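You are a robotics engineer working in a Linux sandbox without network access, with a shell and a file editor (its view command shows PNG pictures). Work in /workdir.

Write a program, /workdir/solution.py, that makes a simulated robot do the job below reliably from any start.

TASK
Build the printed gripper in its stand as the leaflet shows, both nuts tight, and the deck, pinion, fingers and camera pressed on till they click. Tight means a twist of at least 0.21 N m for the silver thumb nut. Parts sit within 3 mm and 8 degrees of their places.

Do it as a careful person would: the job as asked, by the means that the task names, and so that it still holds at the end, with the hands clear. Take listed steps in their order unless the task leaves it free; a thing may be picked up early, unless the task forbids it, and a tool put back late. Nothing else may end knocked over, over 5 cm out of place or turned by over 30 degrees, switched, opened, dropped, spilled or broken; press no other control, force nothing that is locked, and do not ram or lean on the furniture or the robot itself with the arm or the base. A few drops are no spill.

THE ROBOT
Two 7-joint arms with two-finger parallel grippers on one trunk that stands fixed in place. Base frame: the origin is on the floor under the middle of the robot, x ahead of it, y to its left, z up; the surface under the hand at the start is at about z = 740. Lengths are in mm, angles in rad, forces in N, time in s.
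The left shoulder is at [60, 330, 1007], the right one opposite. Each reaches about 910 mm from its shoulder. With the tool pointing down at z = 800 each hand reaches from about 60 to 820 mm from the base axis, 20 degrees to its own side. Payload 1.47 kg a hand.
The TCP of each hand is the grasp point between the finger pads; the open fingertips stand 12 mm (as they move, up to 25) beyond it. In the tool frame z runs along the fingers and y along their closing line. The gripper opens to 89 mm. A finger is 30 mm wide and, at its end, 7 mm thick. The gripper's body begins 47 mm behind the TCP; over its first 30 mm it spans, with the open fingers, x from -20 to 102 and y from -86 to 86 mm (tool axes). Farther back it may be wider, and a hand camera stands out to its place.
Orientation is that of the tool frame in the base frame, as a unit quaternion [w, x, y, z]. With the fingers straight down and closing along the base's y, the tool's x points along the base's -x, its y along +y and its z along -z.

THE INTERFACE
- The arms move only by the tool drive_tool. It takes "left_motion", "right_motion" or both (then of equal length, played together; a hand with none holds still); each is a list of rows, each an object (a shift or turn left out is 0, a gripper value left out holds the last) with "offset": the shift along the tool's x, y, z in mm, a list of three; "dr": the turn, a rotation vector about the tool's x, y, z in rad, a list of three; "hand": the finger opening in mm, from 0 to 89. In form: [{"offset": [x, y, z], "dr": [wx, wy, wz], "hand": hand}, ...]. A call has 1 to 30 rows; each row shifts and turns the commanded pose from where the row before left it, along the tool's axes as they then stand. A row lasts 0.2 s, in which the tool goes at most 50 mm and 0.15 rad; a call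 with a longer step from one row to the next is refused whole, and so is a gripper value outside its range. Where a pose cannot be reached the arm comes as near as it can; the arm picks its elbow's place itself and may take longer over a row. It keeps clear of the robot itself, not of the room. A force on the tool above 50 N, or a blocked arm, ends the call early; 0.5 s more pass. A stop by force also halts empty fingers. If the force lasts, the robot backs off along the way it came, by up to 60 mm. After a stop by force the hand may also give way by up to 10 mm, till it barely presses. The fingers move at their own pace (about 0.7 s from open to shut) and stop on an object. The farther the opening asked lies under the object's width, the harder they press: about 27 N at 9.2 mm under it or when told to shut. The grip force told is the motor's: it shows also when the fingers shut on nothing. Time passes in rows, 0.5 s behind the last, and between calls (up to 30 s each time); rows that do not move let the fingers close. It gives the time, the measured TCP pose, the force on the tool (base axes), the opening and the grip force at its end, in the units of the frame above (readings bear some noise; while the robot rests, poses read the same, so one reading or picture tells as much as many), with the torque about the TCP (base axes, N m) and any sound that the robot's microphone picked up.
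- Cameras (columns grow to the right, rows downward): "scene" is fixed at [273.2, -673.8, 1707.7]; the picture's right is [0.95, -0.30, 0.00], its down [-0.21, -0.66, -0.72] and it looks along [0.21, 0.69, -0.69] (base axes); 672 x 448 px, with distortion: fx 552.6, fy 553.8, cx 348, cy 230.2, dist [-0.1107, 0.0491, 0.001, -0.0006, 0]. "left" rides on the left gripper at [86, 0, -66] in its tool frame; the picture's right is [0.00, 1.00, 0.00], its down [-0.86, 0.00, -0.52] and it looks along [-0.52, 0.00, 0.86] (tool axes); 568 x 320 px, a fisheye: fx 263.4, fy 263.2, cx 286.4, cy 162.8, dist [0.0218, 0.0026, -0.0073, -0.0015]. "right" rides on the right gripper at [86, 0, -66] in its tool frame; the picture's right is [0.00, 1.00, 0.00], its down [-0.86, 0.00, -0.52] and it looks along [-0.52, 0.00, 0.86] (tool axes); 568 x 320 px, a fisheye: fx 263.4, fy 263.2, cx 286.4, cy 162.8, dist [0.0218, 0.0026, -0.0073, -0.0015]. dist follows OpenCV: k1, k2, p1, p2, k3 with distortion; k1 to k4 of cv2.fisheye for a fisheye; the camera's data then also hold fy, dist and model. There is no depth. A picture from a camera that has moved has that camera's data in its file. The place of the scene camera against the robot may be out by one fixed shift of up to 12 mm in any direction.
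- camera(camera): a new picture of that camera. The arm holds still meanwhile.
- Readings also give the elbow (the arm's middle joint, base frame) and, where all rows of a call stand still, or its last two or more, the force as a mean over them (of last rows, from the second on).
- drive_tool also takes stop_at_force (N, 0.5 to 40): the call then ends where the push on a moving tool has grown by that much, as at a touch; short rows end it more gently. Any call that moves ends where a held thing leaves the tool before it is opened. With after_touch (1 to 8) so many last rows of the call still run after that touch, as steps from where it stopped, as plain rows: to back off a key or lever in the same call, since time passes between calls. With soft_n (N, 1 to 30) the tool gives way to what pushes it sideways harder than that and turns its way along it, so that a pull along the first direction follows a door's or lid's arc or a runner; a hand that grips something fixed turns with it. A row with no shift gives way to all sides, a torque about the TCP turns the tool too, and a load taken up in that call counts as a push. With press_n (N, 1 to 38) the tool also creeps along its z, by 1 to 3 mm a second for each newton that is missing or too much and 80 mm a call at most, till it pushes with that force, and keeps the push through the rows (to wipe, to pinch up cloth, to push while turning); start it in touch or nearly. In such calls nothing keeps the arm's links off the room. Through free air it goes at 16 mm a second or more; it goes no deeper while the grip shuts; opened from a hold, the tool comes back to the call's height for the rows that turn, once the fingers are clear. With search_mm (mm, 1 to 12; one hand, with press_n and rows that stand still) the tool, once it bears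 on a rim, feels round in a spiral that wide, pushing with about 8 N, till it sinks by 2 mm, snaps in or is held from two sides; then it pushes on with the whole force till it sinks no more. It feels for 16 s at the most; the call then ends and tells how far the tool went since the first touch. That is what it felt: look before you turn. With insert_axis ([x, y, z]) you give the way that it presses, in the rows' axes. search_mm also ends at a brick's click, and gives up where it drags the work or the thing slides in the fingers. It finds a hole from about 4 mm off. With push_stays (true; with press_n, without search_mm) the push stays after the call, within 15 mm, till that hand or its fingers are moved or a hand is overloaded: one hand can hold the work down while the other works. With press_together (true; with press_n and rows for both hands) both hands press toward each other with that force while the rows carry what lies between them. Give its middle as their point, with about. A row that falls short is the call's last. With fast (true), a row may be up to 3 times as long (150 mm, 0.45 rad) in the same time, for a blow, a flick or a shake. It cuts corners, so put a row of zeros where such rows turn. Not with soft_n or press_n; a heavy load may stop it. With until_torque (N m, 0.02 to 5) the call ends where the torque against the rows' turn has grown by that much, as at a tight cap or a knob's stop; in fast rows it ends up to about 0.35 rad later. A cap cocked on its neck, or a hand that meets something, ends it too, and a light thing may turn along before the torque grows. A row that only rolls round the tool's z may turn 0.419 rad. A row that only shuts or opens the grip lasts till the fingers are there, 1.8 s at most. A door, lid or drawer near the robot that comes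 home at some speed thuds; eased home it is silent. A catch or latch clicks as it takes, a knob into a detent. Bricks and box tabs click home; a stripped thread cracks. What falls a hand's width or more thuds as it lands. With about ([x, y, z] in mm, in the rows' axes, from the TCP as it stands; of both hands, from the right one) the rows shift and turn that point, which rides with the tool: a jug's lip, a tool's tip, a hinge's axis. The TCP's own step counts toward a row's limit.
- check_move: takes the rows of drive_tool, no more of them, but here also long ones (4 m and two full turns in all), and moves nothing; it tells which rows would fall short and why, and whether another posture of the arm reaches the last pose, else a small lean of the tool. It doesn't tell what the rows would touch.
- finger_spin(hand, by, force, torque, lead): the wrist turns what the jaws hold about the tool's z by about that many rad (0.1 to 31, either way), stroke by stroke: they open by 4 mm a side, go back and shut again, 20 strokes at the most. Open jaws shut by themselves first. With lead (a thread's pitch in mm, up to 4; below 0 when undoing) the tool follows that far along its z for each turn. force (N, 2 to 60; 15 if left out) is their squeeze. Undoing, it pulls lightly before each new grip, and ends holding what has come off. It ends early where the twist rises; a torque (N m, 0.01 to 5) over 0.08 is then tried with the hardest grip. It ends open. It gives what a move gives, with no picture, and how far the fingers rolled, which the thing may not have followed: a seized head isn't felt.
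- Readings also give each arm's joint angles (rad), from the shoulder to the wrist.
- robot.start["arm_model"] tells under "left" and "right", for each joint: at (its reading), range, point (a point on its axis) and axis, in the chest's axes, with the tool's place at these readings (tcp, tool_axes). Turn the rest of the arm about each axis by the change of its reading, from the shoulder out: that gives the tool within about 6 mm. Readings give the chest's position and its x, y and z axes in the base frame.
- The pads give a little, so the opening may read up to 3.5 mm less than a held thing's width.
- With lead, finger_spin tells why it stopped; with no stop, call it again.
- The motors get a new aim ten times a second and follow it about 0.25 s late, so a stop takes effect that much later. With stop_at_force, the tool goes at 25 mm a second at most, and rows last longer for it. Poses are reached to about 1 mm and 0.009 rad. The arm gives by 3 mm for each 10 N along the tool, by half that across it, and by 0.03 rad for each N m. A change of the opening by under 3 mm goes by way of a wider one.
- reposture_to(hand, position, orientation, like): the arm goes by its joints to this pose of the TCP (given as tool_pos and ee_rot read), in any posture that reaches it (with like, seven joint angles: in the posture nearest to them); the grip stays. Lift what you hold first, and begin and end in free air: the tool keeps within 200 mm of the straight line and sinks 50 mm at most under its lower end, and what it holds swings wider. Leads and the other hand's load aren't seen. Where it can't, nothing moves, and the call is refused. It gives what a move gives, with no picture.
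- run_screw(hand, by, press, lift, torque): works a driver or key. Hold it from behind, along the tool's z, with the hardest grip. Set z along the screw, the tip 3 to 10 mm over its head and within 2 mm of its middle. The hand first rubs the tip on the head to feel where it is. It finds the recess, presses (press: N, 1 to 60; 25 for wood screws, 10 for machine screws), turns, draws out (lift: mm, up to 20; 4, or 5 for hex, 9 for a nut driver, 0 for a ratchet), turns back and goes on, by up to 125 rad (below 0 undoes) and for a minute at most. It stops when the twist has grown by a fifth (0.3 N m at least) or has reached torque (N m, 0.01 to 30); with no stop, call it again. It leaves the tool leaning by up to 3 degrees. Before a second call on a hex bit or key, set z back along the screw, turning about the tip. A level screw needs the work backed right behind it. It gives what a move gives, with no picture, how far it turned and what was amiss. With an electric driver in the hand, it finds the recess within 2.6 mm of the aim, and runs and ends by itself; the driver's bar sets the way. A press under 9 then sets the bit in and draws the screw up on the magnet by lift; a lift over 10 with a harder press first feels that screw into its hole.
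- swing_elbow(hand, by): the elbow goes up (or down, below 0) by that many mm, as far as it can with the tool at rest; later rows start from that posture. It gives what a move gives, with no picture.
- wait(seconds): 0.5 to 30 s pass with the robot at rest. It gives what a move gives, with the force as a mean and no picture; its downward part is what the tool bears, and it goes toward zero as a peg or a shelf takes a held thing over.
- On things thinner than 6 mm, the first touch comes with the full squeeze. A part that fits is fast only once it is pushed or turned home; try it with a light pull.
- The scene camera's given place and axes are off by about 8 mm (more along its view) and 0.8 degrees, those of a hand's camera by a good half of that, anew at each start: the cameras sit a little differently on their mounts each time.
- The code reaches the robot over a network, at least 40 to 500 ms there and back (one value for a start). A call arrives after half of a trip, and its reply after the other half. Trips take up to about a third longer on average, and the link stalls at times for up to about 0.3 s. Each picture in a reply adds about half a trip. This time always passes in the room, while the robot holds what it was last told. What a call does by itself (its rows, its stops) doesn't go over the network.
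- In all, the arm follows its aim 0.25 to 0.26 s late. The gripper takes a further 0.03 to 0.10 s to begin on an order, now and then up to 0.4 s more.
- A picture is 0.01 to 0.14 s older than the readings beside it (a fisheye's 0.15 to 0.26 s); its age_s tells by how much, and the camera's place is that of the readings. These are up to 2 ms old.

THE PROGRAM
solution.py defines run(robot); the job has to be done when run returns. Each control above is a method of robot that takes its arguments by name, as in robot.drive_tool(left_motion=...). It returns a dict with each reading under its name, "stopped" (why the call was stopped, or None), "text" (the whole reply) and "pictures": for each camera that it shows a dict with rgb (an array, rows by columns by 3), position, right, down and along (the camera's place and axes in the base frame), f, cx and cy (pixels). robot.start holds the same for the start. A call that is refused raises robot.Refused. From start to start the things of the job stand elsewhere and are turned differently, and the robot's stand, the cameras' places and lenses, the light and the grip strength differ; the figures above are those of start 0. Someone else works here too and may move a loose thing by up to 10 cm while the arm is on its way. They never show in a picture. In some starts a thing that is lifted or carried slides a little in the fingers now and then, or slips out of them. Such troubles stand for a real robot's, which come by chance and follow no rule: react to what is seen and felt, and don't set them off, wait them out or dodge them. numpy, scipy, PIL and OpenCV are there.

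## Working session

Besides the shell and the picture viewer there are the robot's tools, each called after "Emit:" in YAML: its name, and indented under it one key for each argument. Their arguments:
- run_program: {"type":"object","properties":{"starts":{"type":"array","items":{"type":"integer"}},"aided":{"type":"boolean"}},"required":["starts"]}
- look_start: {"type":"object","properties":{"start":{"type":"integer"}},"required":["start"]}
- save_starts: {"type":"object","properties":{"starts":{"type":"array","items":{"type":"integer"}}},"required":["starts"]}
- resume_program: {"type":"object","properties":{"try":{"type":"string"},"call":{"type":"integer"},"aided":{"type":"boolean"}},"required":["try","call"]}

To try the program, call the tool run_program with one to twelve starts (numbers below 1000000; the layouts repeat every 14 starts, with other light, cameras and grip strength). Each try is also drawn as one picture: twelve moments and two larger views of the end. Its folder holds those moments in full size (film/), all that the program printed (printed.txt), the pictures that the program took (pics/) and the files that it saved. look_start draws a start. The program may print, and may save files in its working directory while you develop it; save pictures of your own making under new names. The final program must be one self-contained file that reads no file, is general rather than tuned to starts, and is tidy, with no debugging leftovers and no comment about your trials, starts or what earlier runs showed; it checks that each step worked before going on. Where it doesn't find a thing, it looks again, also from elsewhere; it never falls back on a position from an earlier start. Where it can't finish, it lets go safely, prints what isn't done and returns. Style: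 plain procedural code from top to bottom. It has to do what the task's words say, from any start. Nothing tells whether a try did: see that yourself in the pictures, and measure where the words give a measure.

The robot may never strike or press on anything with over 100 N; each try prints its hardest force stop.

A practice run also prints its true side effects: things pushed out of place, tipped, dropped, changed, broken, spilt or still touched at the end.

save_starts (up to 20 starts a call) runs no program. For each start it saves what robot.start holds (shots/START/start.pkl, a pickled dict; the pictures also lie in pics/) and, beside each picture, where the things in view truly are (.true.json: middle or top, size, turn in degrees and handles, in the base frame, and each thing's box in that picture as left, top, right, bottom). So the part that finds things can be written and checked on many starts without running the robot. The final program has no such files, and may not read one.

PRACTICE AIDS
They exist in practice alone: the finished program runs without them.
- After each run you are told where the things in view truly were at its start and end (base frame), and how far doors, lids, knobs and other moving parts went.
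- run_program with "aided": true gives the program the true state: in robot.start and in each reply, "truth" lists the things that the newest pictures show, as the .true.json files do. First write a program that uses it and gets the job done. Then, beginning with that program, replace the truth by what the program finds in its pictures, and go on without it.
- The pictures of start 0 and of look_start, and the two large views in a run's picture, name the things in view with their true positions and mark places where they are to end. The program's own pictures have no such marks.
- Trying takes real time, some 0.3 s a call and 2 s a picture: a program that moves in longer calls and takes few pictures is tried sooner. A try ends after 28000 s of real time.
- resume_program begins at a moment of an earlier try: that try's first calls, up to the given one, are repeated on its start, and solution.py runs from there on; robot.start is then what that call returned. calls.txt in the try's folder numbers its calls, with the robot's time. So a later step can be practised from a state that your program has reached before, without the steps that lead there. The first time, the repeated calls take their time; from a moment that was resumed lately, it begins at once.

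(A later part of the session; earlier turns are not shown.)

```bash
cd /workdir; cat src/50_handling.py
```

```text
# ---------------------------------------------------------------- taking and setting down

ACROSS_Y, ACROSS_X, ALL_ROUND = (0, 180), (90, 270), tuple(range(0, 360, 30))
# Where the fingers take a part as it rests on the table: a point in it, its width there, the turns of the hand, and
# the fingertips' height for putting it in (None for a grip that only serves to fetch it).
GRIPS = dict(case=[((0, 0, 30), 56, ACROSS_X, 22), ((-23, 0, 32), 44, ACROSS_Y, None)],
             motor=[((0, 0, 22), 35, ACROSS_Y + ACROSS_X, 15)],
             deck=[((x, 0, 11), 54, ACROSS_Y, 4) for x in (41, -41)]
             + [((x, 0, 11), 54, ACROSS_Y, None) for x in (66, -66)]
             + [((0, -46, 10), 22, ACROSS_X, None), ((0, 45, 10), 46, ACROSS_X, None)],
             pinion=[((0, 0, 17), 16.2, ALL_ROUND, 13.8)],
             rack=[((21.15, 2.4, 26), 8.2, ACROSS_Y, 16), ((21.15, 2.4, 26), 11.7, ACROSS_X, 16),
                   ((-8, 0, 7), 12.8, ACROSS_Y, None)],
             cover=[((0, 0, 3), 54, ACROSS_Y, 0.8)]
             + [((x, 0, 3), 54, ACROSS_Y, None) for x in (22, -22, 44, -44, 62, -62)],
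             nut=[((0, 0, 17), 28, ALL_ROUND, 10)],
             finger=[((0, 0, 11), 35, ACROSS_Y, 4), ((0, 0, 11), 26, ACROSS_X, None),
                     ((-8.1, -9.6, 46), 15.8, ACROSS_Y, None), ((-8.1, -9.6, 46), 9.8, ACROSS_X, None)],
             tip=[((0, 0, 15), 22.7, ACROSS_Y, 8), ((0, 0, 15), 16.8, ACROSS_X, 8)],
             board=[((0, -22, 0), 36, ACROSS_X, None), ((0, -20, 0), 40, ACROSS_Y, None)],
             mast=[((0, 0, 40), 12, ACROSS_X + ACROSS_Y, 36)],
             camera=[((0, 0, 12), 26, ALL_ROUND, 5)])
ASIDE = dict(mast=(7, -7, 9, -9, 12, -12))  # held near the pads' edge, to keep the hand off the gripper's fingers
# How far the fingers open beyond a part on each side, and how far they keep from other things: best first.
ROOM = ((6, 6), (5, 3), (3.5, 1))
MOST_TILT = 63  # of the tool, off upright
HEADWAY = 47  # the free height under the deck
BETWEEN_PADS = (3, 0.5, 3, 0.5, 5, 0.5)  # a held part's freedom along and about the tool's axes


def grip_at(point, beyond, width, angle, pitch=0, roll=0):
    """The tool's pose in a part's frame, with the fingertips that far beyond the point."""
    return shift(*point) @ turn(z=angle) @ DOWN @ turn(y=pitch) @ turn(x=roll) @ shift(z=beyond - fingertip(width))


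def upright_grips(kind):
    return [(grip_at(point, point[2] - height, width, angle) @ shift(x=aside), width)
            for point, width, angles, height in GRIPS[kind] if height is not None
            for angle, aside in itertools.product(angles, ASIDE.get(kind, [0]))]


def slant_of(T):
    """How far the fingers' closing line is off level."""
    return abs(np.degrees(np.arcsin(T[2, 1])))


def tilted_grips(kind, T):
    """Grips on an upright part at T, the steepest and deepest first: (grip, width, roll)."""
    frame = turn(x=-90 * (kind == "board"))
    depths = (12, 9, 6, 3) + (2, 0, -3) * (kind in ("board", "cover"))  # a plate can be held by the pads' corners
    grips = []
    for (point, width, angles, _), pitch, roll in itertools.product(GRIPS[kind], range(-165, 181, 15),
                                                                    (0, 5, -5, 10, -10, 14, -14)):
        lever = np.linalg.norm((apply(frame, point) - SHAPES[kind]["middle"])[:2])
        for angle in angles:
            G = frame @ grip_at(point, 0, width, angle, pitch, roll)
            tilt, slant = lean(T @ G @ DOWN), slant_of(T @ G)
            for beyond in depths if tilt < 50 and slant < 15 else ():
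                bite = beyond + (beyond < 3) * 16 * abs((T @ G)[2, 0]) - width / 2 * np.sin(np.radians(slant))
                if bite > (3 if kind == "board" else 1):
                    cost = tilt + 3 * slant + 3 * abs(roll) - 2 * beyond + 0.2 * lever
                    grips.append((cost, G @ shift(z=beyond), width, roll))
    return [g[1:] for g in sorted(grips, key=lambda g: g[0])]


def surface(kind):
    """Points all over a part's surface, about 2 mm apart."""
    patches = []
    for low, high in SHAPES[kind]["solids"]:
        for i in range(len(low)):
            bottom = np.linspace(low[i - 1], low[i], 2 + int(np.linalg.norm(low[i] - low[i - 1]) / 2.5))
            top = np.linspace(high[i - 1], high[i], len(bottom))
            for a, b in ((bottom, top), (bottom, low.mean(0)), (top, high.mean(0))):
                patches.append(np.linspace(a, b, 2 + int(np.linalg.norm(a - b, axis=1).max() / 2.5)).reshape(-1, 3))
    points = np.vstack(patches)
    return points[np.unique(np.round(points / 1.5), axis=0, return_index=True)[1]]


@functools.cache
def shape_grips(kind, up):
    """The same for a part with any direction of it pointing up, found from its shape."""
    points, grips = surface(kind), []
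    frames = [turn(z=angle) for angle in sides_of(kind)] + [turn(x=90), turn(x=-90)]
    for R in (frame @ turn(y=pitch) for frame in frames for pitch in range(0, 360, 15)):
        _, slant, steepness = np.degrees(np.arcsin(np.clip(up @ R[:3, :3], -1, 1)))
        if 90 + steepness > MOST_TILT or abs(slant) > 46:
            continue
        x, y, z = apply(inv(R), points).T
        for across, tip in itertools.product(np.arange(x.min() - 10, x.max() + 10, 3),
                                             np.arange(z.min() + 4, min(z.max() + 4, z.min() + 45), 2)):
            inside = np.minimum(16 - np.abs(x - across), tip - z)  # how far within the pads' outline
            covered = np.flatnonzero(inside > 0)
            if len(covered) < 20:
                continue
            low, high = y[covered].min(), y[covered].max()
            sides = covered[y[covered] < low + 0.3], covered[y[covered] > high - 0.3]
            bite = min(inside[side].max() for side in sides)
            a, b = (np.array([x[side].mean(), z[side].mean()]) for side in sides)
            if bite > 2.5 and np.linalg.norm(a - b) < 5 and 7 < high - low < 70:
                lever = np.linalg.norm(a - [x.mean(), z.mean()])
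                grips.append((0.1 * steepness + abs(slant) - 3 * min(bite, 8) + 0.3 * lever,
                              R @ shift(across, (low + high) / 2, tip - fingertip(high - low)), high - low, 0))
    return [g[1:] for g in sorted(grips, key=lambda g: g[0])]


def sides_of(kind):
    return ALL_ROUND if PERIODS.get(kind) in (0, 30) else ACROSS_X + ACROSS_Y


def is_toppled(kind, T):
    return lean(T) > 5 if kind != "board" else abs(T[2, 1]) < 0.99


def is_under_deck(kind, T):
    """Whether a part at T would meet the deck if it were lifted straight up."""
    decks = [t["pose"] for t in W["things"] if t["kind"] == "deck" and t["fixed"]]
    skins = [apply(inv(deck) @ T, SHAPES[kind]["skin"]) for deck in decks]
    return any(within(SHAPES["deck"]["hulls"], skin[skin[:, 2] < -10] * [1, 1, 0], 4).any() for skin in skins)


def surroundings(thing, pose, margin):
    """The terrain with the part at that pose: grown by the margin, grown more for hovering, and under the deck."""
    near, wide = [(thing["kind"], pose, 1)], [(thing["kind"], pose, 10)]
    return terrain(margin, thing, near), skyline(thing, wide), terrain(margin, thing, near, W["table"] + HEADWAY)


def workable(hand, T, width, gap, grounds, points=None):
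    """The pose to hover at, if the hand can come down to T and shut or open there; else None."""
    ground, wide = grounds[:2]
    opened = hand_skin(round(width + 2 * gap))
    if (headroom(apply(T, opened), ground) < 0.5
            or apply(T, hand_skin(round(width)))[:, 2].min() < W["table"] + 0.7):
        return None
    above = hovering(T, opened if points is None else np.vstack([opened, points]), wide)
    if above[2, 3] < T[2, 3] + 150 and reachable(hand, T, ground) and reachable(hand, above, ground):
        return above
    return None


def approach(hand, kind, pose, G, width, gap, grounds, reach):
    """Where the hand hovers for the grip G, and where it comes down to slide in under the deck; or None."""
    T, opened = pose @ G, hand_skin(round(width + 2 * gap))
    side = np.cross(T[:3, 1], [0, 0, 1]) / np.hypot(*T[:2, 1])
    for way in sorted((side, -side), key=lambda way: way @ (W["stand"] - T)[:3, 3])[:1 + (reach > 0)]:
        for out in (shift(*far * way) for far in range(0, reach + 1, 8)):
            points = apply(out @ T, opened)
            high = points[points[:, 2] > W["table"] + HEADWAY]
            if headroom(points, grounds[2]) < 0.5 or headroom(high, grounds[0]) < 0.5:
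                break
            if headroom(points, grounds[0]) >= 0.5 and not is_under_deck(kind, out @ pose):
                above = workable(hand, out @ T, width, gap, grounds)
                if above is not None and reachable(hand, T, grounds[0]):
                    return above, out @ T
                break
    return None


def plan_direct(thing, pose, goals):
    """How the left hand takes the part at that pose from above, to put it in at one of the goals; or None."""
    skin, at_goal, allowed = SHAPES[thing["kind"]]["skin"], (terrain(1, thing), skyline(thing)), {}
    for gap, margin in ROOM:
        grounds, plans = surroundings(thing, pose, margin), []
        for G, width in upright_grips(thing["kind"]):
            above = workable("left", pose @ G, width, gap, grounds)
            for goal in goals if above is not None else ():
                key = np.round(goal @ G, 1).tobytes()
                if key not in allowed:
                    allowed[key] = workable("left", goal @ G, width, 3.5, at_goal, apply(inv(G), skin)) is not None
                if allowed[key]:
                    turns = abs(wrap(heading(above) - heading(tool_pose("left")))) + abs(heading(goal @ G))
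                    plans.append((turns + 1000 * (width != GRIPS[thing["kind"]][0][1]),
                                  dict(hand="left", grip=G, width=width, gap=gap, above=above, goal=goal)))
        if plans:
            return min(plans, key=lambda p: p[0])[1]
    return None


def plan_turn(thing, pose):
    """How the right hand takes the lying board by its contact end, to hold it up for the left; or None."""
    up = np.sign(pose[2, 1])
    G = grip_at((0, 0, 2), 5.2, 36, 90, 90 * up)
    twists = sorted((0, 180), key=lambda twist: (G @ turn(z=twist))[2, 0])  # best with the camera under the board
    for (gap, margin), twist in itertools.product(ROOM, twists):
        above = workable("right", pose @ G @ turn(z=twist), 36, gap, surroundings(thing, pose, margin))
        if above is not None:
            return dict(hand="right", grip=G @ turn(z=twist), width=36, gap=gap, above=above)
    return None


def free_spots(thing, shunned):
    """Places on the table in front of the robot, those with most room first, far from the shunned things."""
    ground = terrain(1, thing, [("deck", W["stand"], 30)] + [(t["kind"], t["pose"], 60) for t in shunned])
    free = ndimage.distance_transform_edt(ground[::5, ::5] < W["table"] + 1) * 5
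    x, y = np.mgrid[370:620:20, -220:360:20].reshape(2, -1)
    room = free[((x - FLOOR_CORNER[0]) // 5).astype(int), ((y - FLOOR_CORNER[1]) // 5).astype(int)]
    radius = np.linalg.norm(SHAPES[thing["kind"]]["size"][:2]) / 2
    merit = np.minimum(room, radius + 50) - 0.1 * np.hypot(x - 480, y - 20)
    spots = []
    for i in np.argsort(-merit):
        if all(np.hypot(x[i] - a, y[i] - b) > 50 for a, b in spots):
            spots.append((x[i], y[i]))
    return spots[:8]


def drop_at(T, width):
    """How far over the table a part has to be let go, for the fingertips at T (with the table at 0) to stay off it."""
    return max(0.0, 1 - apply(T, hand_skin(round(width)))[:, 2].min())


def plan_landing(hand, thing, G, width, rest, useful, shunned=()):
    """A useful pose on the table for the part, and the tool's pose for leaving it there; or None."""
    G = inv(rest) @ raised(rest @ G, drop_at(rest @ G, width))
    skin, grounds, tries = SHAPES[thing["kind"]]["skin"], (terrain(8, thing), skyline(thing)), 0
    for x, y in free_spots(thing, shunned):
        poses = [shift(x, y, W["table"]) @ turn(z=angle) @ rest for angle in range(0, 360, 30)]
        for P in sorted(poses, key=lambda P: abs(wrap(heading(P @ G) - heading(thing["pose"] @ G)))):
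            if (tries < 12 and headroom(apply(P, skin), grounds[0]) > -1
                    and workable(hand, P @ G, width, 4, grounds, apply(inv(G), skin)) is not None):
                if useful(P):
                    return P, P @ G
                tries += 1
    return None


def upright_rests(kind):
    return [laid(kind, turn(x=angle)) for angle in ((90, -90) if kind == "board" else (0,))]


def side_rests(kind):
    return [laid(kind, turn(y=90) @ turn(z=angle)) for angle in sides_of(kind)]


def grips_for(kind, pose, rests, grips):
    """Those of the grips by which a part at that pose can be held in a resting pose: (grip, width, release, rest)."""
    toppled, options = is_toppled(kind, pose), []
    for G, width, roll in grips:
        release, most = G @ turn(x=-roll), np.inf if roll else 3 if toppled else 0.3
        if drop_at(raised(pose @ G, -W["table"]), width) < 0.3:
            options += [(G, width, release, rest) for rest in rests
                        if lean(rest @ G @ DOWN) < MOST_TILT and slant_of(rest @ release) < (46 if toppled else 5)
                        and drop_at(rest @ release, width) < most]
    return options


def ways_to_fetch(thing, pose, rests):
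    """The ways a hand can take the part at that pose and then hold it in one of the resting poses."""
    kind, tried = thing["kind"], set()
    for by_shape in (False, True)[int(is_toppled(kind, pose)):]:
        grips = shape_grips(kind, tuple(pose[2, :3].round(2))) if by_shape else tilted_grips(kind, pose)
        options = grips_for(kind, pose, rests, grips)
        for reach, (gap, margin) in itertools.product((0, 80)[:1 + by_shape], ROOM[1:]):
            grounds = surroundings(thing, pose, margin)
            for (G, width, release, rest), hand in itertools.product(options, nearer_hands(pose[:3, 3])):
                way = hand, *G[:3, :3].round(1).ravel()
                poses = None if way in tried else approach(hand, kind, pose, G, width, gap, grounds, reach)
                if poses is not None:
                    tried.add(way)
                    yield dict(hand=hand, grip=G, width=width, gap=gap, above=poses[0], release=release, rest=rest)


def plan_fetch(thing, useful, shunned=()):
    """How either hand takes the part as it lies and sets it down where it is of use; or None.

    A toppled part that can't be set upright at once is first laid on its side, or just taken into the open.
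    """
    kind, pose = thing["kind"], thing["pose"]
    stages = [(upright_rests(kind), useful)]
    if is_toppled(kind, pose):
        stages += [(side_rests(kind), lambda P: any(ways_to_fetch(thing, P, upright_rests(kind)))),
                   ([laid(kind, shift(*-pose[:3, 3]) @ pose)], lambda P: apart(P, pose) > 40)]
    for rests, test in stages:
        for plan in itertools.islice(ways_to_fetch(thing, pose, rests), 8):
            landing = plan_landing(plan["hand"], thing, plan["release"], plan["width"], plan["rest"], test, shunned)
            if landing is not None:
                return dict(plan, landing=landing)
    return None


def inspect(thing, view):
    """Finds a loose part anew in a close picture."""
    kind, T, others = thing["kind"], thing["pose"], known(thing)
    middle = apply(T, SHAPES[kind]["middle"])
    if thing["perched"]:
        score, T = judge(kind, T, [view], others, (2, 2, 0.5, 2, 2, 3))
    elif is_toppled(kind, T):
        score, T = search(kind, middle, 10, [view], [(shift(*-middle[:2], -W["table"]) @ T, 360)], others,
                          turns=np.arange(-30, 31, 7.5))
    else:
        starts = T, search(kind, middle, 10, [view], rests_at(kind, middle), others)[1]
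        score, T = max((climb(kind, U, [view], others, FLAT) for U in starts), key=lambda f: f[0])
        if score < 0.55 and toppled_poses(kind):
            lying, _ = search(kind, middle, 10, [view], toppled_poses(kind), others)
            score *= lying < score + 0.1
    thing["score"] = score
    least = 0.2 if kind == "nut" and is_toppled(kind, T) else 0.33  # a nut's flanks mirror the table
    if score < least + 0.2 * (np.linalg.norm(apply(T, SHAPES[kind]["middle"]) - middle) > 4):
        W["fallen"].add(kind)
        raise Trouble(f"the {kind} is not as it was")
    if kind == "board":  # its green block is on its back and its grey heat sink on its front
        face = apply(inv(camera_pose(view)) @ T, np.mgrid[-8:9:2, 6:7, 25:36:2].reshape(3, -1).T)
        T = T if sample(likeness(view, kind), pixels(view, face)).mean() > 0.4 else T @ HALF_TURN
    return T


def nearest_twin(kind, T, like):
    """Of the poses in which the part looks the same as at T, the one nearest to the other pose."""
    period = PERIODS.get(kind, 360) or 1
    return max((T @ turn(z=a) for a in range(0, 360, period)), key=lambda U: np.trace(U[:3, :3].T @ like[:3, :3]))


def load_on(hand):
    """The downward force on the tool at rest."""
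    return -command("wait", seconds=0.5)[hand + "_mean force"][2]


def is_caught(hand, load):
    """Lifts the held part a little. If the gripper comes along with it, sets it back and says so."""
    T = aim_of(hand)
    move(hand, raised(T, 6), step=3)
    caught = load_on(hand) > load + 3
    if caught:
        move(hand, T, step=1)
    return caught


def shut_on(thing, plan, beside):
    """Shuts the lowered hand on the part, sliding in and out if it came down beside. Tells whether it holds it."""
    hand, kind, width, T = plan["hand"], thing["kind"], plan["width"], thing["pose"] @ plan["grip"]
    sliding = apart(beside, T) > 1
    try:
        if sliding and move(hand, T, step=3, stop_at_force=3) and apart(tool_pose(hand), T) > 3:
            return False
        set_grip(hand, width - 10)
        if not width - 6 < opening_of(hand) < width + 4:
            set_grip(hand, width + 2 * plan["gap"])
            return False
        view = look(hand)
        freedom = (2, 2, 0, 0, 0, 4 * (PERIODS.get(kind) != 0))
        hold(thing, refine(kind, thing["pose"], [view], freedom, known(thing))[0], width, view)
        return True
    finally:
        if sliding:
            move(hand, raised(beside, 1.5), step=3)


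def take(thing, plan):
    """Takes a part as planned. Returns False, with nothing taken, if it doesn't lie as the plan expects."""
    hand, kind, width, gap = plan["hand"], thing["kind"], plan["width"], plan["gap"]
    ready_grip(hand, width + 2 * gap)
    travel(hand, plan["above"])
    expected = thing["pose"]
    thing["pose"] = pose = nearest_twin(kind, inspect(thing, look(hand)), expected)
    poses = approach(hand, kind, pose, plan["grip"], width, gap, surroundings(thing, pose, 1), 80)
    if poses is None or apart(expected, pose) > 8 or np.linalg.norm(rotvec(inv(expected) @ pose)) > 20:
        return False
    above, beside = poses
    stopped = move(hand, above) or move(hand, beside, step=4, stop_at_force=8)
    if stopped and tool_pose(hand)[2, 3] > beside[2, 3] + 3 or not shut_on(thing, plan, beside):
        move(hand, above)
        W["fallen"].add(kind)
        raise Trouble(f"the fingers {'met something over' if stopped else 'did not shut on'} the {kind}")
    if thing["perched"] and kind != "motor" and is_caught(hand, 0):
        let_go(hand, gap)
        thing.update(fixed=True, perched=False)
        raise Trouble(f"the {kind} is stuck on the gripper")
    rise(hand)
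    return True


def hold(thing, pose, width, view):
    """Notes that the hand which took this picture holds the part at that pose, and where its edges show."""
    seen, _ = refine(thing["kind"], pose, [view], BETWEEN_PADS, axes=view["tool"])
    uv, normals = edge_pixels(view, inv(camera_pose(view)) @ seen, *visible_edges(thing["kind"], seen, view))
    thing.update(pose=pose, hand=view["hand"], width=width, in_hand=inv(view["tool"]) @ pose, as_seen=inv(pose) @ seen,
                 outline=(uv, normals, *nearest_edges(view, uv, normals, 1.5)))


def has_slid(thing, view):
    """Whether most of the held part's edges have moved in the picture since it was taken."""
    uv, normals, before, contrast = thing["outline"]
    now, strength = nearest_edges(view, uv, normals, 1.5)
    weight = ramp(contrast, 3, 10) * normals[:, 1] ** 2
    return weight @ ((np.abs(now - before) > 0.7) | (strength < 3)) > 0.55 * (weight.sum() + 1)


def check_hold(thing, view):
    """Corrects a part's pose in the hand if the picture shows that it has slid or turned between the pads."""
    if not has_slid(thing, view):
        return
    kind, tool = thing["kind"], view["tool"]
    T, pads = tool @ thing["in_hand"] @ thing["as_seen"], tool @ shift(z=15)
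    fits = [(0.003 * abs(z),
             *refine(kind, tool @ shift(z=z) @ inv(tool) @ T, [view], (0, 0.5, 2, 0.5, 0, 0.5), axes=tool))
            for z in range(-6, 17, 2)]
    fits += [(0.15 + 0.003 * (abs(x) + abs(angle)),
              *refine(kind, pads @ shift(x, 0, z) @ turn(y=angle) @ inv(pads) @ T, [view], BETWEEN_PADS, axes=tool))
             for x, z, angle in itertools.product((-4, 0, 4), (-3, 0, 3, 6, 9), (-16, -8, 0, 8, 16))]
    _, U, support = max(fits, key=lambda f: f[2] - f[0])
    if support > 0.35 and np.abs(apply(U, SHAPES[kind]["corners"]) - apply(T, SHAPES[kind]["corners"])).max() > 0.8:
        thing["in_hand"] = inv(tool) @ U @ inv(thing["as_seen"])


def let_go(hand, gap):
    thing = held_by(hand)
    thing.update(pose=tool_pose(hand) @ thing["in_hand"], hand=None)
    set_grip(hand, thing["width"] + 2 * gap)


def set_down(thing, landing, T):
    """Sets the held part down at the landing, where the tool would be at T if the part had not slid."""
    hand, planned = thing["hand"], thing["in_hand"]
    travel(hand, hovering(T, loaded_skin(hand), skyline()))
    check_hold(thing, look(hand))
    T = T @ planned @ inv(thing["in_hand"])
    low = raised(T, W["table"] - apply(T, loaded_skin(hand))[:, 2].min())
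    if not move(hand, raised(low, 5), step=4, stop_at_force=5):
        move(hand, raised(low, -4), step=0.8, stop_at_force=3)
    early = tool_pose(hand)[2, 3] - low[2, 3]
    if early > 15:
        add_thing("block", shift(*landing[:2, 3], W["table"] + early))
        raise Trouble(f"something lies where the {thing['kind']} was to be set down")
    let_go(hand, 4)
    thing.update(pose=landing, perched=False)
    rise(hand)


def fetch(thing, plan):
    """Takes a part and sets it down as planned."""
    doubtful = thing["perched"] or is_toppled(thing["kind"], thing["pose"])
    if take(thing, plan):
        set_down(thing, *plan["landing"])
        if doubtful:
            study(thing)


def hand_over(thing):
    """Turns the board upright in the right hand and takes it from above with the left."""
    board = shift(450, 0, W["table"] + 190)
    board = board if (board @ inv(thing["in_hand"]))[1, 2] > 0 else board @ HALF_TURN
    G = max((grip_at((0, 10, 28), 4, 36, angle) for angle in ACROSS_X), key=lambda G: (board @ G)[1, 0])
    ready_grip("left", 50)
    travel("right", board @ inv(thing["in_hand"]))
    check_hold(thing, look("right"))
    W["at_work"] = None
    try:
        travel("left", raised(board @ G, 90))
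        carry("left", raised(board @ G, 35))
        view, board = look("left"), tool_pose("right") @ thing["in_hand"]
        fits = [refine("board", shift(0, y, z) @ board, [view], (3, 2, 2, 3, 1, 1), spreads=(4, 3, 2, 1.5, 1, 1))
                for y, z in itertools.product((-2, 0, 2), repeat=2)]
        board, support = max(fits, key=lambda f: f[1])
        if support < 0.35:
            raise Trouble("the board was not seen in the right hand")
        carry("left", raised(board @ G, 30))
        carry("left", board @ G, step=3, stop_at_force=5)
        set_grip("left", 26)
        if opening_of("left") < 30:
            raise Trouble("the left hand did not get hold of the board")
        let_go("right", 8)
        carry("right", aim_of("right") @ shift(z=-70))
    finally:
        W["at_work"] = "right"
    view = look("left")
    hold(thing, refine("board", view["tool"] @ inv(G), [view], (2, 1, 0, 0.5, 0, 0.5), axes=view["tool"])[0], 36, view)
```

```bash
cd /workdir; cat src/60_build.py
```

```text
# ---------------------------------------------------------------- building

# The leaflet's steps: the part, what it sits on and where, and the height over its seat at which it can first touch.
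STEPS = (("case", "stand", shift(z=8), 8),
         ("motor", "case", shift(z=5), 43),
         ("deck", "case", shift(z=42), 23),
         ("pinion", "deck", shift(z=6.2), 17),
         ("back rack", "deck", shift(9, 16.5, 6.2), 13),
         ("front rack", "deck", HALF_TURN @ shift(9, 16.5, 6.2), 13),
         ("cover", "deck", shift(z=18.8), 26),
         ("right nut", "deck", shift(74, 0, 23.8), 7),
         ("left nut", "deck", shift(-74, 0, 23.8), 7),
         ("right finger", "back rack", shift(18.3, -7, 22), 16),
         ("left finger", "front rack", shift(18.3, -7, 22), 16),
         ("right tip", "right finger", shift(-8.1, -9.6, 35.7), 23),
         ("left tip", "left finger", shift(-8.1, -9.6, 35.7), 23),
         ("board", "deck", shift(0, 36.5, 3.3), 13),
         ("mast", "deck", shift(0, -38.1, 3.3), 13),
         ("camera", "mast", shift(z=49.5), 10))
LAST_STEP = {step[0].split()[-1]: index for index, step in enumerate(STEPS)}
CLICKING = ("deck", "pinion", "finger", "camera")
WOBBLY = ("rack", "finger", "mast")
NUT_TORQUE, NUT_TIGHT = 0.3, 0.23  # the twist asked for, and the least that counts as tight
NUT_PITCH, NUT_RUN = 1.0, 28  # a nut turns more than so many rad on its way down


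def kind_of(name):
    return name.split()[-1]


def loose_parts(kind):
    return [t for t in W["things"] if t["kind"] == kind and not t["fixed"] and not t["hand"]]


def find_stand(views):
    """Finds the stand, and from close pictures of it the cameras' true places. Tells whether all that fits."""
    x, y = table_grid()[..., 0], table_grid()[..., 1]
    fits = candidates("stand", views, (x > 400) & (x < 800) & (y > -100) & (y < 400), 4)
    if not fits:
        return False
    stand = nearest_twin("stand", max(fits, key=lambda f: f[0])[1], turn(z=-90))
    aim = stand[:3, 3] + [0, 0, 10]
    close = [look_at("left", aim, 185, [(yaw, pitch), (yaw, 25)])
             for yaw, pitch in ((225, -15), (270, 0), (315, 20), (180, 5), (135, -15), (90, 0), (45, 20))]
    close += [look_at("right", aim, 240, [(yaw, 15), (yaw, 30), (yaw, 45)]) for yaw in (270, 225, 180)]
    close += [view for view in views if view["hand"] == "right" and shown("stand", stand, view) > 0.8]
    W["stand"], support = calibrate(stand, list(filter(None, close)))
    return support > 0.35


def get_ready():
    """Finds the stand, the cameras' true places, the room and all parts."""
    for offset in (0, 30, -30):
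        W["camera_error"] = {hand: np.eye(4) for hand in HANDS}
        views = survey_views(offset)
        if find_stand(views):
            break
    else:
        raise Trouble("the stand was not found")
    W["table"] = W["stand"][2, 3]
    W["built"]["stand"] = add_thing("stand", W["stand"], fixed=True)
    find_bounds(views)
    find_things(views)
    if any(map(missing, COUNTS)):
        views += survey_views(offset + 40)
        find_things(views)
    for kind, T in known():
        if kind == "cover" and T[2, 3] > W["table"] + 5:
            add_thing("rest", raised(T, -REST_HEIGHT), fixed=True)
    map_room(views)


def plan_use(goal, thing, pose):
    """How a part that lies at that pose is taken for its goal; or None."""
    if is_toppled(thing["kind"], pose) or is_under_deck(thing["kind"], pose):
        return None
    if thing["kind"] == "board":
        return plan_turn(thing, pose)
    return plan_direct(thing, pose, [goal @ turn(z=a) for a in range(0, 360, PERIODS.get(thing["kind"], 360) or 30)])


def plan_ahead(thing, pose):
    """The same for the last step that takes such a part, with the gripper built up to there."""
    things, goals, index = W["things"], dict(stand=W["stand"]), LAST_STEP[thing["kind"]]
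    for name, on, offset, _ in STEPS:
        goals[name] = goals[on] @ offset
    used_up = {kind_of(s[0]) for s in STEPS[:index]} - {thing["kind"]}
    W["things"] = [t for t in things if t["kind"] not in used_up]
    for name, *_ in STEPS[:index]:
        add_thing(kind_of(name), goals[name], fixed=True)
    plan = plan_use(goals[STEPS[index][0]], thing, pose)
    W["things"] = things
    return plan


def make_room():
    """Moves aside the parts near the stand that would be out of the hands' reach once the deck is on."""
    for thing in [t for kind, index in LAST_STEP.items() if index > LAST_STEP["deck"] for t in loose_parts(kind)]:
        useful = functools.partial(plan_ahead, thing)
        for _ in range(3):
            in_the_way = apart(thing["pose"], W["stand"]) < 220 and not useful(thing["pose"])
            plan = plan_fetch(thing, useful) if in_the_way else None
            if plan is None:
                break
            fetch(thing, plan)


def gap_to(thing, other, pose):
    """How far a thing is from the other one at that pose, seen from above."""
    a, b = (apply(T, SHAPES[t["kind"]]["skin"])[:, :2] for t, T in ((thing, thing["pose"]), (other, pose)))
    return spatial.distance.cdist(a, b).min()


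def plans_for(kind, goal):
    """Ways toward having a part of that kind in the hand: take one, fetch one, or move a neighbour out of the way."""
    loose = sorted(loose_parts(kind), key=lambda t: apart(t["pose"], goal))
    if not loose:
        raise Trouble(f"no {kind} was seen")
    for thing in [t for t in W["things"] if t["perched"]]:
        yield thing, plan_fetch(thing, lambda P: True)
    for thing in loose:
        yield thing, plan_use(goal, thing, thing["pose"])
    for thing in loose:
        yield thing, plan_fetch(thing, functools.partial(plan_use, goal, thing))
    pairs = [(gap_to(thing, other, other["pose"]), thing, other)
             for thing in loose for k in LAST_STEP for other in loose_parts(k) if other is not thing]
    for gap, thing, other in sorted(pairs, key=lambda p: p[0]):
        if gap < 100:
            yield other, plan_fetch(other, lambda P: gap_to(thing, other, P) > gap + 30 and plan_ahead(other, P),
                                    shunned=[thing])


def pick_up(kind, goal):
    """Gets a part of that kind into the left hand, upright. Returns it and its goal."""
    for _ in range(8):
        thing, plan = next((p for p in plans_for(kind, goal) if p[1]), (None, None))
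        if plan is None:
            raise Trouble(f"no hand can take the {kind} as it lies")
        if "landing" in plan:
            fetch(thing, plan)
        elif take(thing, plan):
            if kind == "board":
                hand_over(thing)
            return thing, plan.get("goal", goal)
    raise Trouble(f"the {kind} could not be taken")


def line_up(thing, support, offset, depth):
    """Holds the part over its place and looks at both. Returns the part's goal as that picture has it."""
    goal = support["pose"] @ offset
    travel("left", hovering(goal @ inv(thing["in_hand"]), loaded_skin("left"), skyline(), depth + 30))
    view = look("left")
    check_hold(thing, view)
    others = known(support) + [(thing["kind"], view["tool"] @ thing["in_hand"])]
    freedom = (1, 1, 0, 1, 1, 0.5) if support["kind"] in WOBBLY else (0.5, 0.5, 0, 0, 0, 0.3)
    T, fit = refine(support["kind"], support["pose"], [view], freedom, others, (3, 2, 1.5, 1, 1))
    if fit < 0.4:
        return goal
    mouth = apply(T @ offset, [0, 0, depth]) - apply(goal, [0, 0, depth])
    return shift(*mouth[:2]) @ goal @ turn(z=wrap(heading(T) - heading(support["pose"])))


def off_seat(thing, goal):
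    """From its goal to where the held part is."""
    return (tool_pose("left") @ thing["in_hand"] - goal)[:3, 3]


def press(force):
    """Presses straight down with the left hand, giving way to the sides, and takes the load off again."""
    command("drive_tool", left_motion=[dict(offset=[0, 0, 0])] * 7, press_n=force, soft_n=2)
    relax("left")


def push_home(thing, goal, depth):
    """Pushes a part that bears on something while it keeps sinking, and harder only once it is well in."""
    kind = thing["kind"]
    forces = [6, 10] if kind == "deck" else [10, 20, 30] if kind in CLICKING else [10, 20]
    while forces:
        off = off_seat(thing, goal)
        home = "snap" in W["heard"] if kind in CLICKING else off[2] < 1
        if home or np.hypot(*off[:2]) > 3.5 or off[2] < -3 or (forces[0] > 10 and off[2] > min(depth - 3, 6)):
            return
        press(forces[0])
        if off[2] - off_seat(thing, goal)[2] < 2:
            forces.pop(0)


def feel_in(thing, goal, depth):
    """Lowers the held part into its place, aiming anew while it lands on the rim. Tells whether it is in."""
    spots = np.mgrid[-3:3.1:0.25, -3:3.1:0.25].transpose(1, 2, 0)
    chance, load = np.exp(-0.5 * np.linalg.norm(spots, axis=2) ** 2), load_on("left")
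    for attempt in range(4):
        aim = spots[np.unravel_index(ndimage.gaussian_filter(chance, 2).argmax(), chance.shape)]
        T = shift(*aim) @ goal @ inv(thing["in_hand"])
        carry("left", raised(T, depth + 4), step=4, stop_at_force=5)
        W["heard"] = ""
        move("left", raised(T, -5), step=max(1.0, (depth + 9) / 29), stop_at_force=5)
        landed = off_seat(thing, goal)
        if thing["kind"] == "nut":
            if np.hypot(*landed[:2]) < 0.75 + 0.2 * attempt and 3 < landed[2] < 7.5:
                return True
        else:
            push_home(thing, goal, depth)
            off, highest = off_seat(thing, goal), 4.5 if thing["kind"] == "deck" else 2.5
            if "snap" in W["heard"] or np.hypot(*off[:2]) < 3.5 and -4 < off[2] < highest:
                return True
            chance *= 0.1 + ramp(np.linalg.norm(spots - landed[:2], axis=2), 0.3, 1.5)
        if is_caught("left", load):
            if thing["kind"] != "nut":
                press(30)
            return True
        carry("left", raised(aim_of("left"), max(0, depth + 4 - off_seat(thing, goal)[2])), step=4)
    return False


def press_deck(deck):
    """Presses the deck down over the case's pegs with the fingertips till it clicks."""
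    ready_grip("left", 40)
    grips = [deck["pose"] @ grip_at((0, 0, 18.8), 0, 40, angle) for angle in ACROSS_X]
    T = min(grips, key=lambda T: abs(wrap(heading(T) - heading(tool_pose("left")))))
    travel("left", raised(T, 35))
    carry("left", raised(T, 8), step=4, stop_at_force=5)
    move("left", raised(T, -8), step=1, stop_at_force=5)
    for force in (10, 20, 30):
        if "snap" not in W["heard"]:
            press(force)
    rise("left")


def spin_nut(by, force, torque):
    """Turns the nut between the left hand's fingers. Returns how far they rolled, and the twist that stopped them."""
    rolled, stopped = 0.0, ""
    for _ in range(8):
        if not stopped and abs(rolled) < abs(by) - 1:
            reply = command("finger_spin", hand="left", by=float(np.clip(by - rolled, -31, 31)), force=force,
                            torque=torque, lead=float(np.sign(by) * NUT_PITCH))
            rolled, stopped = rolled + reply["fingers rolled"], reply["stopped"] or ""
    relax("left")
    slipping = re.search(r"at about ([\d.]+) N m", stopped)
    return rolled, torque if "rose to the torque" in stopped else float(slipping[1]) if slipping else 0.0


def tighten():
    """Spins the nut down its stud. One that binds on the way is undone and started anew. Returns the twist reached."""
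    start, rolled = aim_of("left"), 0.0
    for _ in range(4):
        more, twist = spin_nut(120, 15, NUT_TORQUE)
        rolled += more
        if rolled > 200 or rolled > NUT_RUN and twist >= NUT_TIGHT:
            break
        if twist and rolled <= NUT_RUN:
            spin_nut(-rolled - 4, 40, 2 * NUT_TORQUE)
            move("left", start, step=1, stop_at_force=5)
            set_grip("left", 35)
            rolled = twist = 0.0
    return twist


def seen_at(thing, goal, views):
    """The pose of a built-in part near its goal, and how well it fits the pictures."""
    freedom = (1, 1, 0, 0, 0, 2 * (PERIODS.get(thing["kind"]) != 0))
    T, fit = refine(thing["kind"], goal, views, (1, 1, 1, 1, 1, freedom[5]), known(thing))
    return refine(thing["kind"], goal, views, freedom, known(thing))[0], fit * (np.linalg.norm((T - goal)[:3, 3]) < 3.5)


def is_astray(thing, goal, views):
    """Whether the pictures show a part clearly better beside or above its goal than at it."""
    kind, middle = thing["kind"], SHAPES[thing["kind"]]["middle"]
    at_goal, _ = judge(kind, goal, views, known(thing), (1, 1, 1, 2, 2, 2))
    score, T = climb(kind, goal, views, known(thing))
    return len(views) > 1 and score > at_goal + 0.15 and np.linalg.norm(apply(T, middle) - apply(goal, middle)) > 4.5


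def put_in(thing, goal, support, depth):
    """Puts the part that the left hand holds in its place, and checks that it sits there."""
    kind, offset = thing["kind"], inv(support["pose"]) @ goal
    for _ in range(3):
        goal = line_up(thing, support, offset, depth)
        if feel_in(thing, goal, depth):
            break
    else:
        W["fallen"].add(kind)
        raise Trouble(f"the {kind} did not go in")
    let_go("left", 3.5)
    thing.update(pose=goal, fixed=True, perched=False)
    twist = tighten() if kind == "nut" else 0
    rise("left")
    if kind == "deck" and "snap" not in W["heard"]:
        press_deck(thing)
    felt = twist > 0 or "snap" in W["heard"]
    views = [look("left")] + ([] if felt else views_around(goal[:3, 3] + [0, 0, 15], 180, (225, 135)))
    pose, fit = seen_at(thing, goal, views)
    if not felt and (fit < 0.3 or kind == "nut" or is_astray(thing, goal, views)):
        forget(thing)
        W["fallen"].add(kind)
        raise Trouble(f"the {kind} does not sit in its place")
    thing["pose"] = pose if fit >= 0.3 else goal
    thing["done"] = twist >= NUT_TIGHT if kind == "nut" else felt or kind not in CLICKING


def start_up(robot):
    W.update(robot=robot, read=robot.start, arms=robot.start["arm_model"],
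             chest=np.array(robot.start["chest position"]), bias={hand: np.zeros(3) for hand in HANDS},
             table=740.0, room=np.full(FLOOR_CELLS, 805.0, np.float32), wood={},
             things=[], built={}, fallen=set(), mistaken=[], aim={}, heard="", at_work=None)


def lower_and_leave(thing):
    """Lowers a held part straight down till it rests on something, and leaves it there."""
    hand = thing["hand"]
    height = apply(tool_pose(hand), loaded_skin(hand))[:, 2].min() - W["table"]
    move(hand, raised(aim_of(hand), -height - 4), step=3, stop_at_force=4)
    let_go(hand, 4)
    W["fallen"].add(thing["kind"])
    rise(hand)


def free_hands():
    """Lifts the hands clear, sets down what they hold and opens them."""
    for hand in HANDS:
        relax(hand)
        thing = held_by(hand)
        if thing is None:
            set_grip(hand, opening_of(hand) + 8)
        keep_clear(hand, loaded_skin(hand))
        if thing is not None:
            kind, G = thing["kind"], inv(thing["in_hand"])
            as_held = tool_pose(hand) @ thing["in_hand"]
            rests = upright_rests(kind) + side_rests(kind) + [laid(kind, shift(*-as_held[:3, 3]) @ as_held)]
            landings = (plan_landing(hand, thing, G, thing["width"], rest, lambda P: True)
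                        for rest in rests if lean(rest @ G @ DOWN) < MOST_TILT)
            landing = next(filter(None, landings), None)
            if landing is None:
                lower_and_leave(thing)
            else:
                set_down(thing, *landing)


def look_again(offset, kind, goal):
    """Finds the loose parts anew, and has a close look at those that may have fallen."""
    for hand in HANDS:
        ready_grip(hand, 89)
    find_things(survey_views(offset))
    for thing in [t for k in LAST_STEP for t in loose_parts(k)]:
        if thing["kind"] in W["fallen"] or is_toppled(thing["kind"], thing["pose"]):
            study(thing)
    if missing(kind) > 0:
        find_fallen(kind, goal)
    W["fallen"] = {k for k in W["fallen"] if missing(k) > 0}


def build_step(name, on, offset, depth):
    """Does one step of the leaflet. After any trouble it looks at the table anew and starts the step over."""
    kind, support = kind_of(name), W["built"][on]
    for attempt in range(7):
        try:
            if attempt:
                free_hands()
                look_again(30 * (attempt % 2), kind, support["pose"] @ offset)
            if name in ("case", "deck"):
                make_room()
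            thing, goal = pick_up(kind, support["pose"] @ offset)
            put_in(thing, goal, support, depth)
            W["built"][name] = thing
            return
        except SETBACKS as trouble:
            print(f"{name}: {trouble}")
    raise Trouble(f"the {name} could not be put in")


def clear_hands():
    """Leaves both hands empty and away from the work."""
    for _ in range(4):
        try:
            free_hands()
            for hand in HANDS:
                travel(hand, PARKED[hand])
            return
        except SETBACKS as trouble:
            print(f"clearing the hands: {trouble}")
    for thing in filter(None, map(held_by, HANDS)):
        with contextlib.suppress(*SETBACKS):
            lower_and_leave(thing)


def run(robot):
    start_up(robot)
    try:
        get_ready()
        for step in STEPS:
            build_step(*step)
    except SETBACKS as trouble:
        print(f"Stopped: {trouble}.")
    clear_hands()
    undone = [name for name, *_ in STEPS if not W["built"].get(name, {}).get("done")]
    print("Not done: " + ", ".join(undone) + "." if undone else "The gripper is built.")
```

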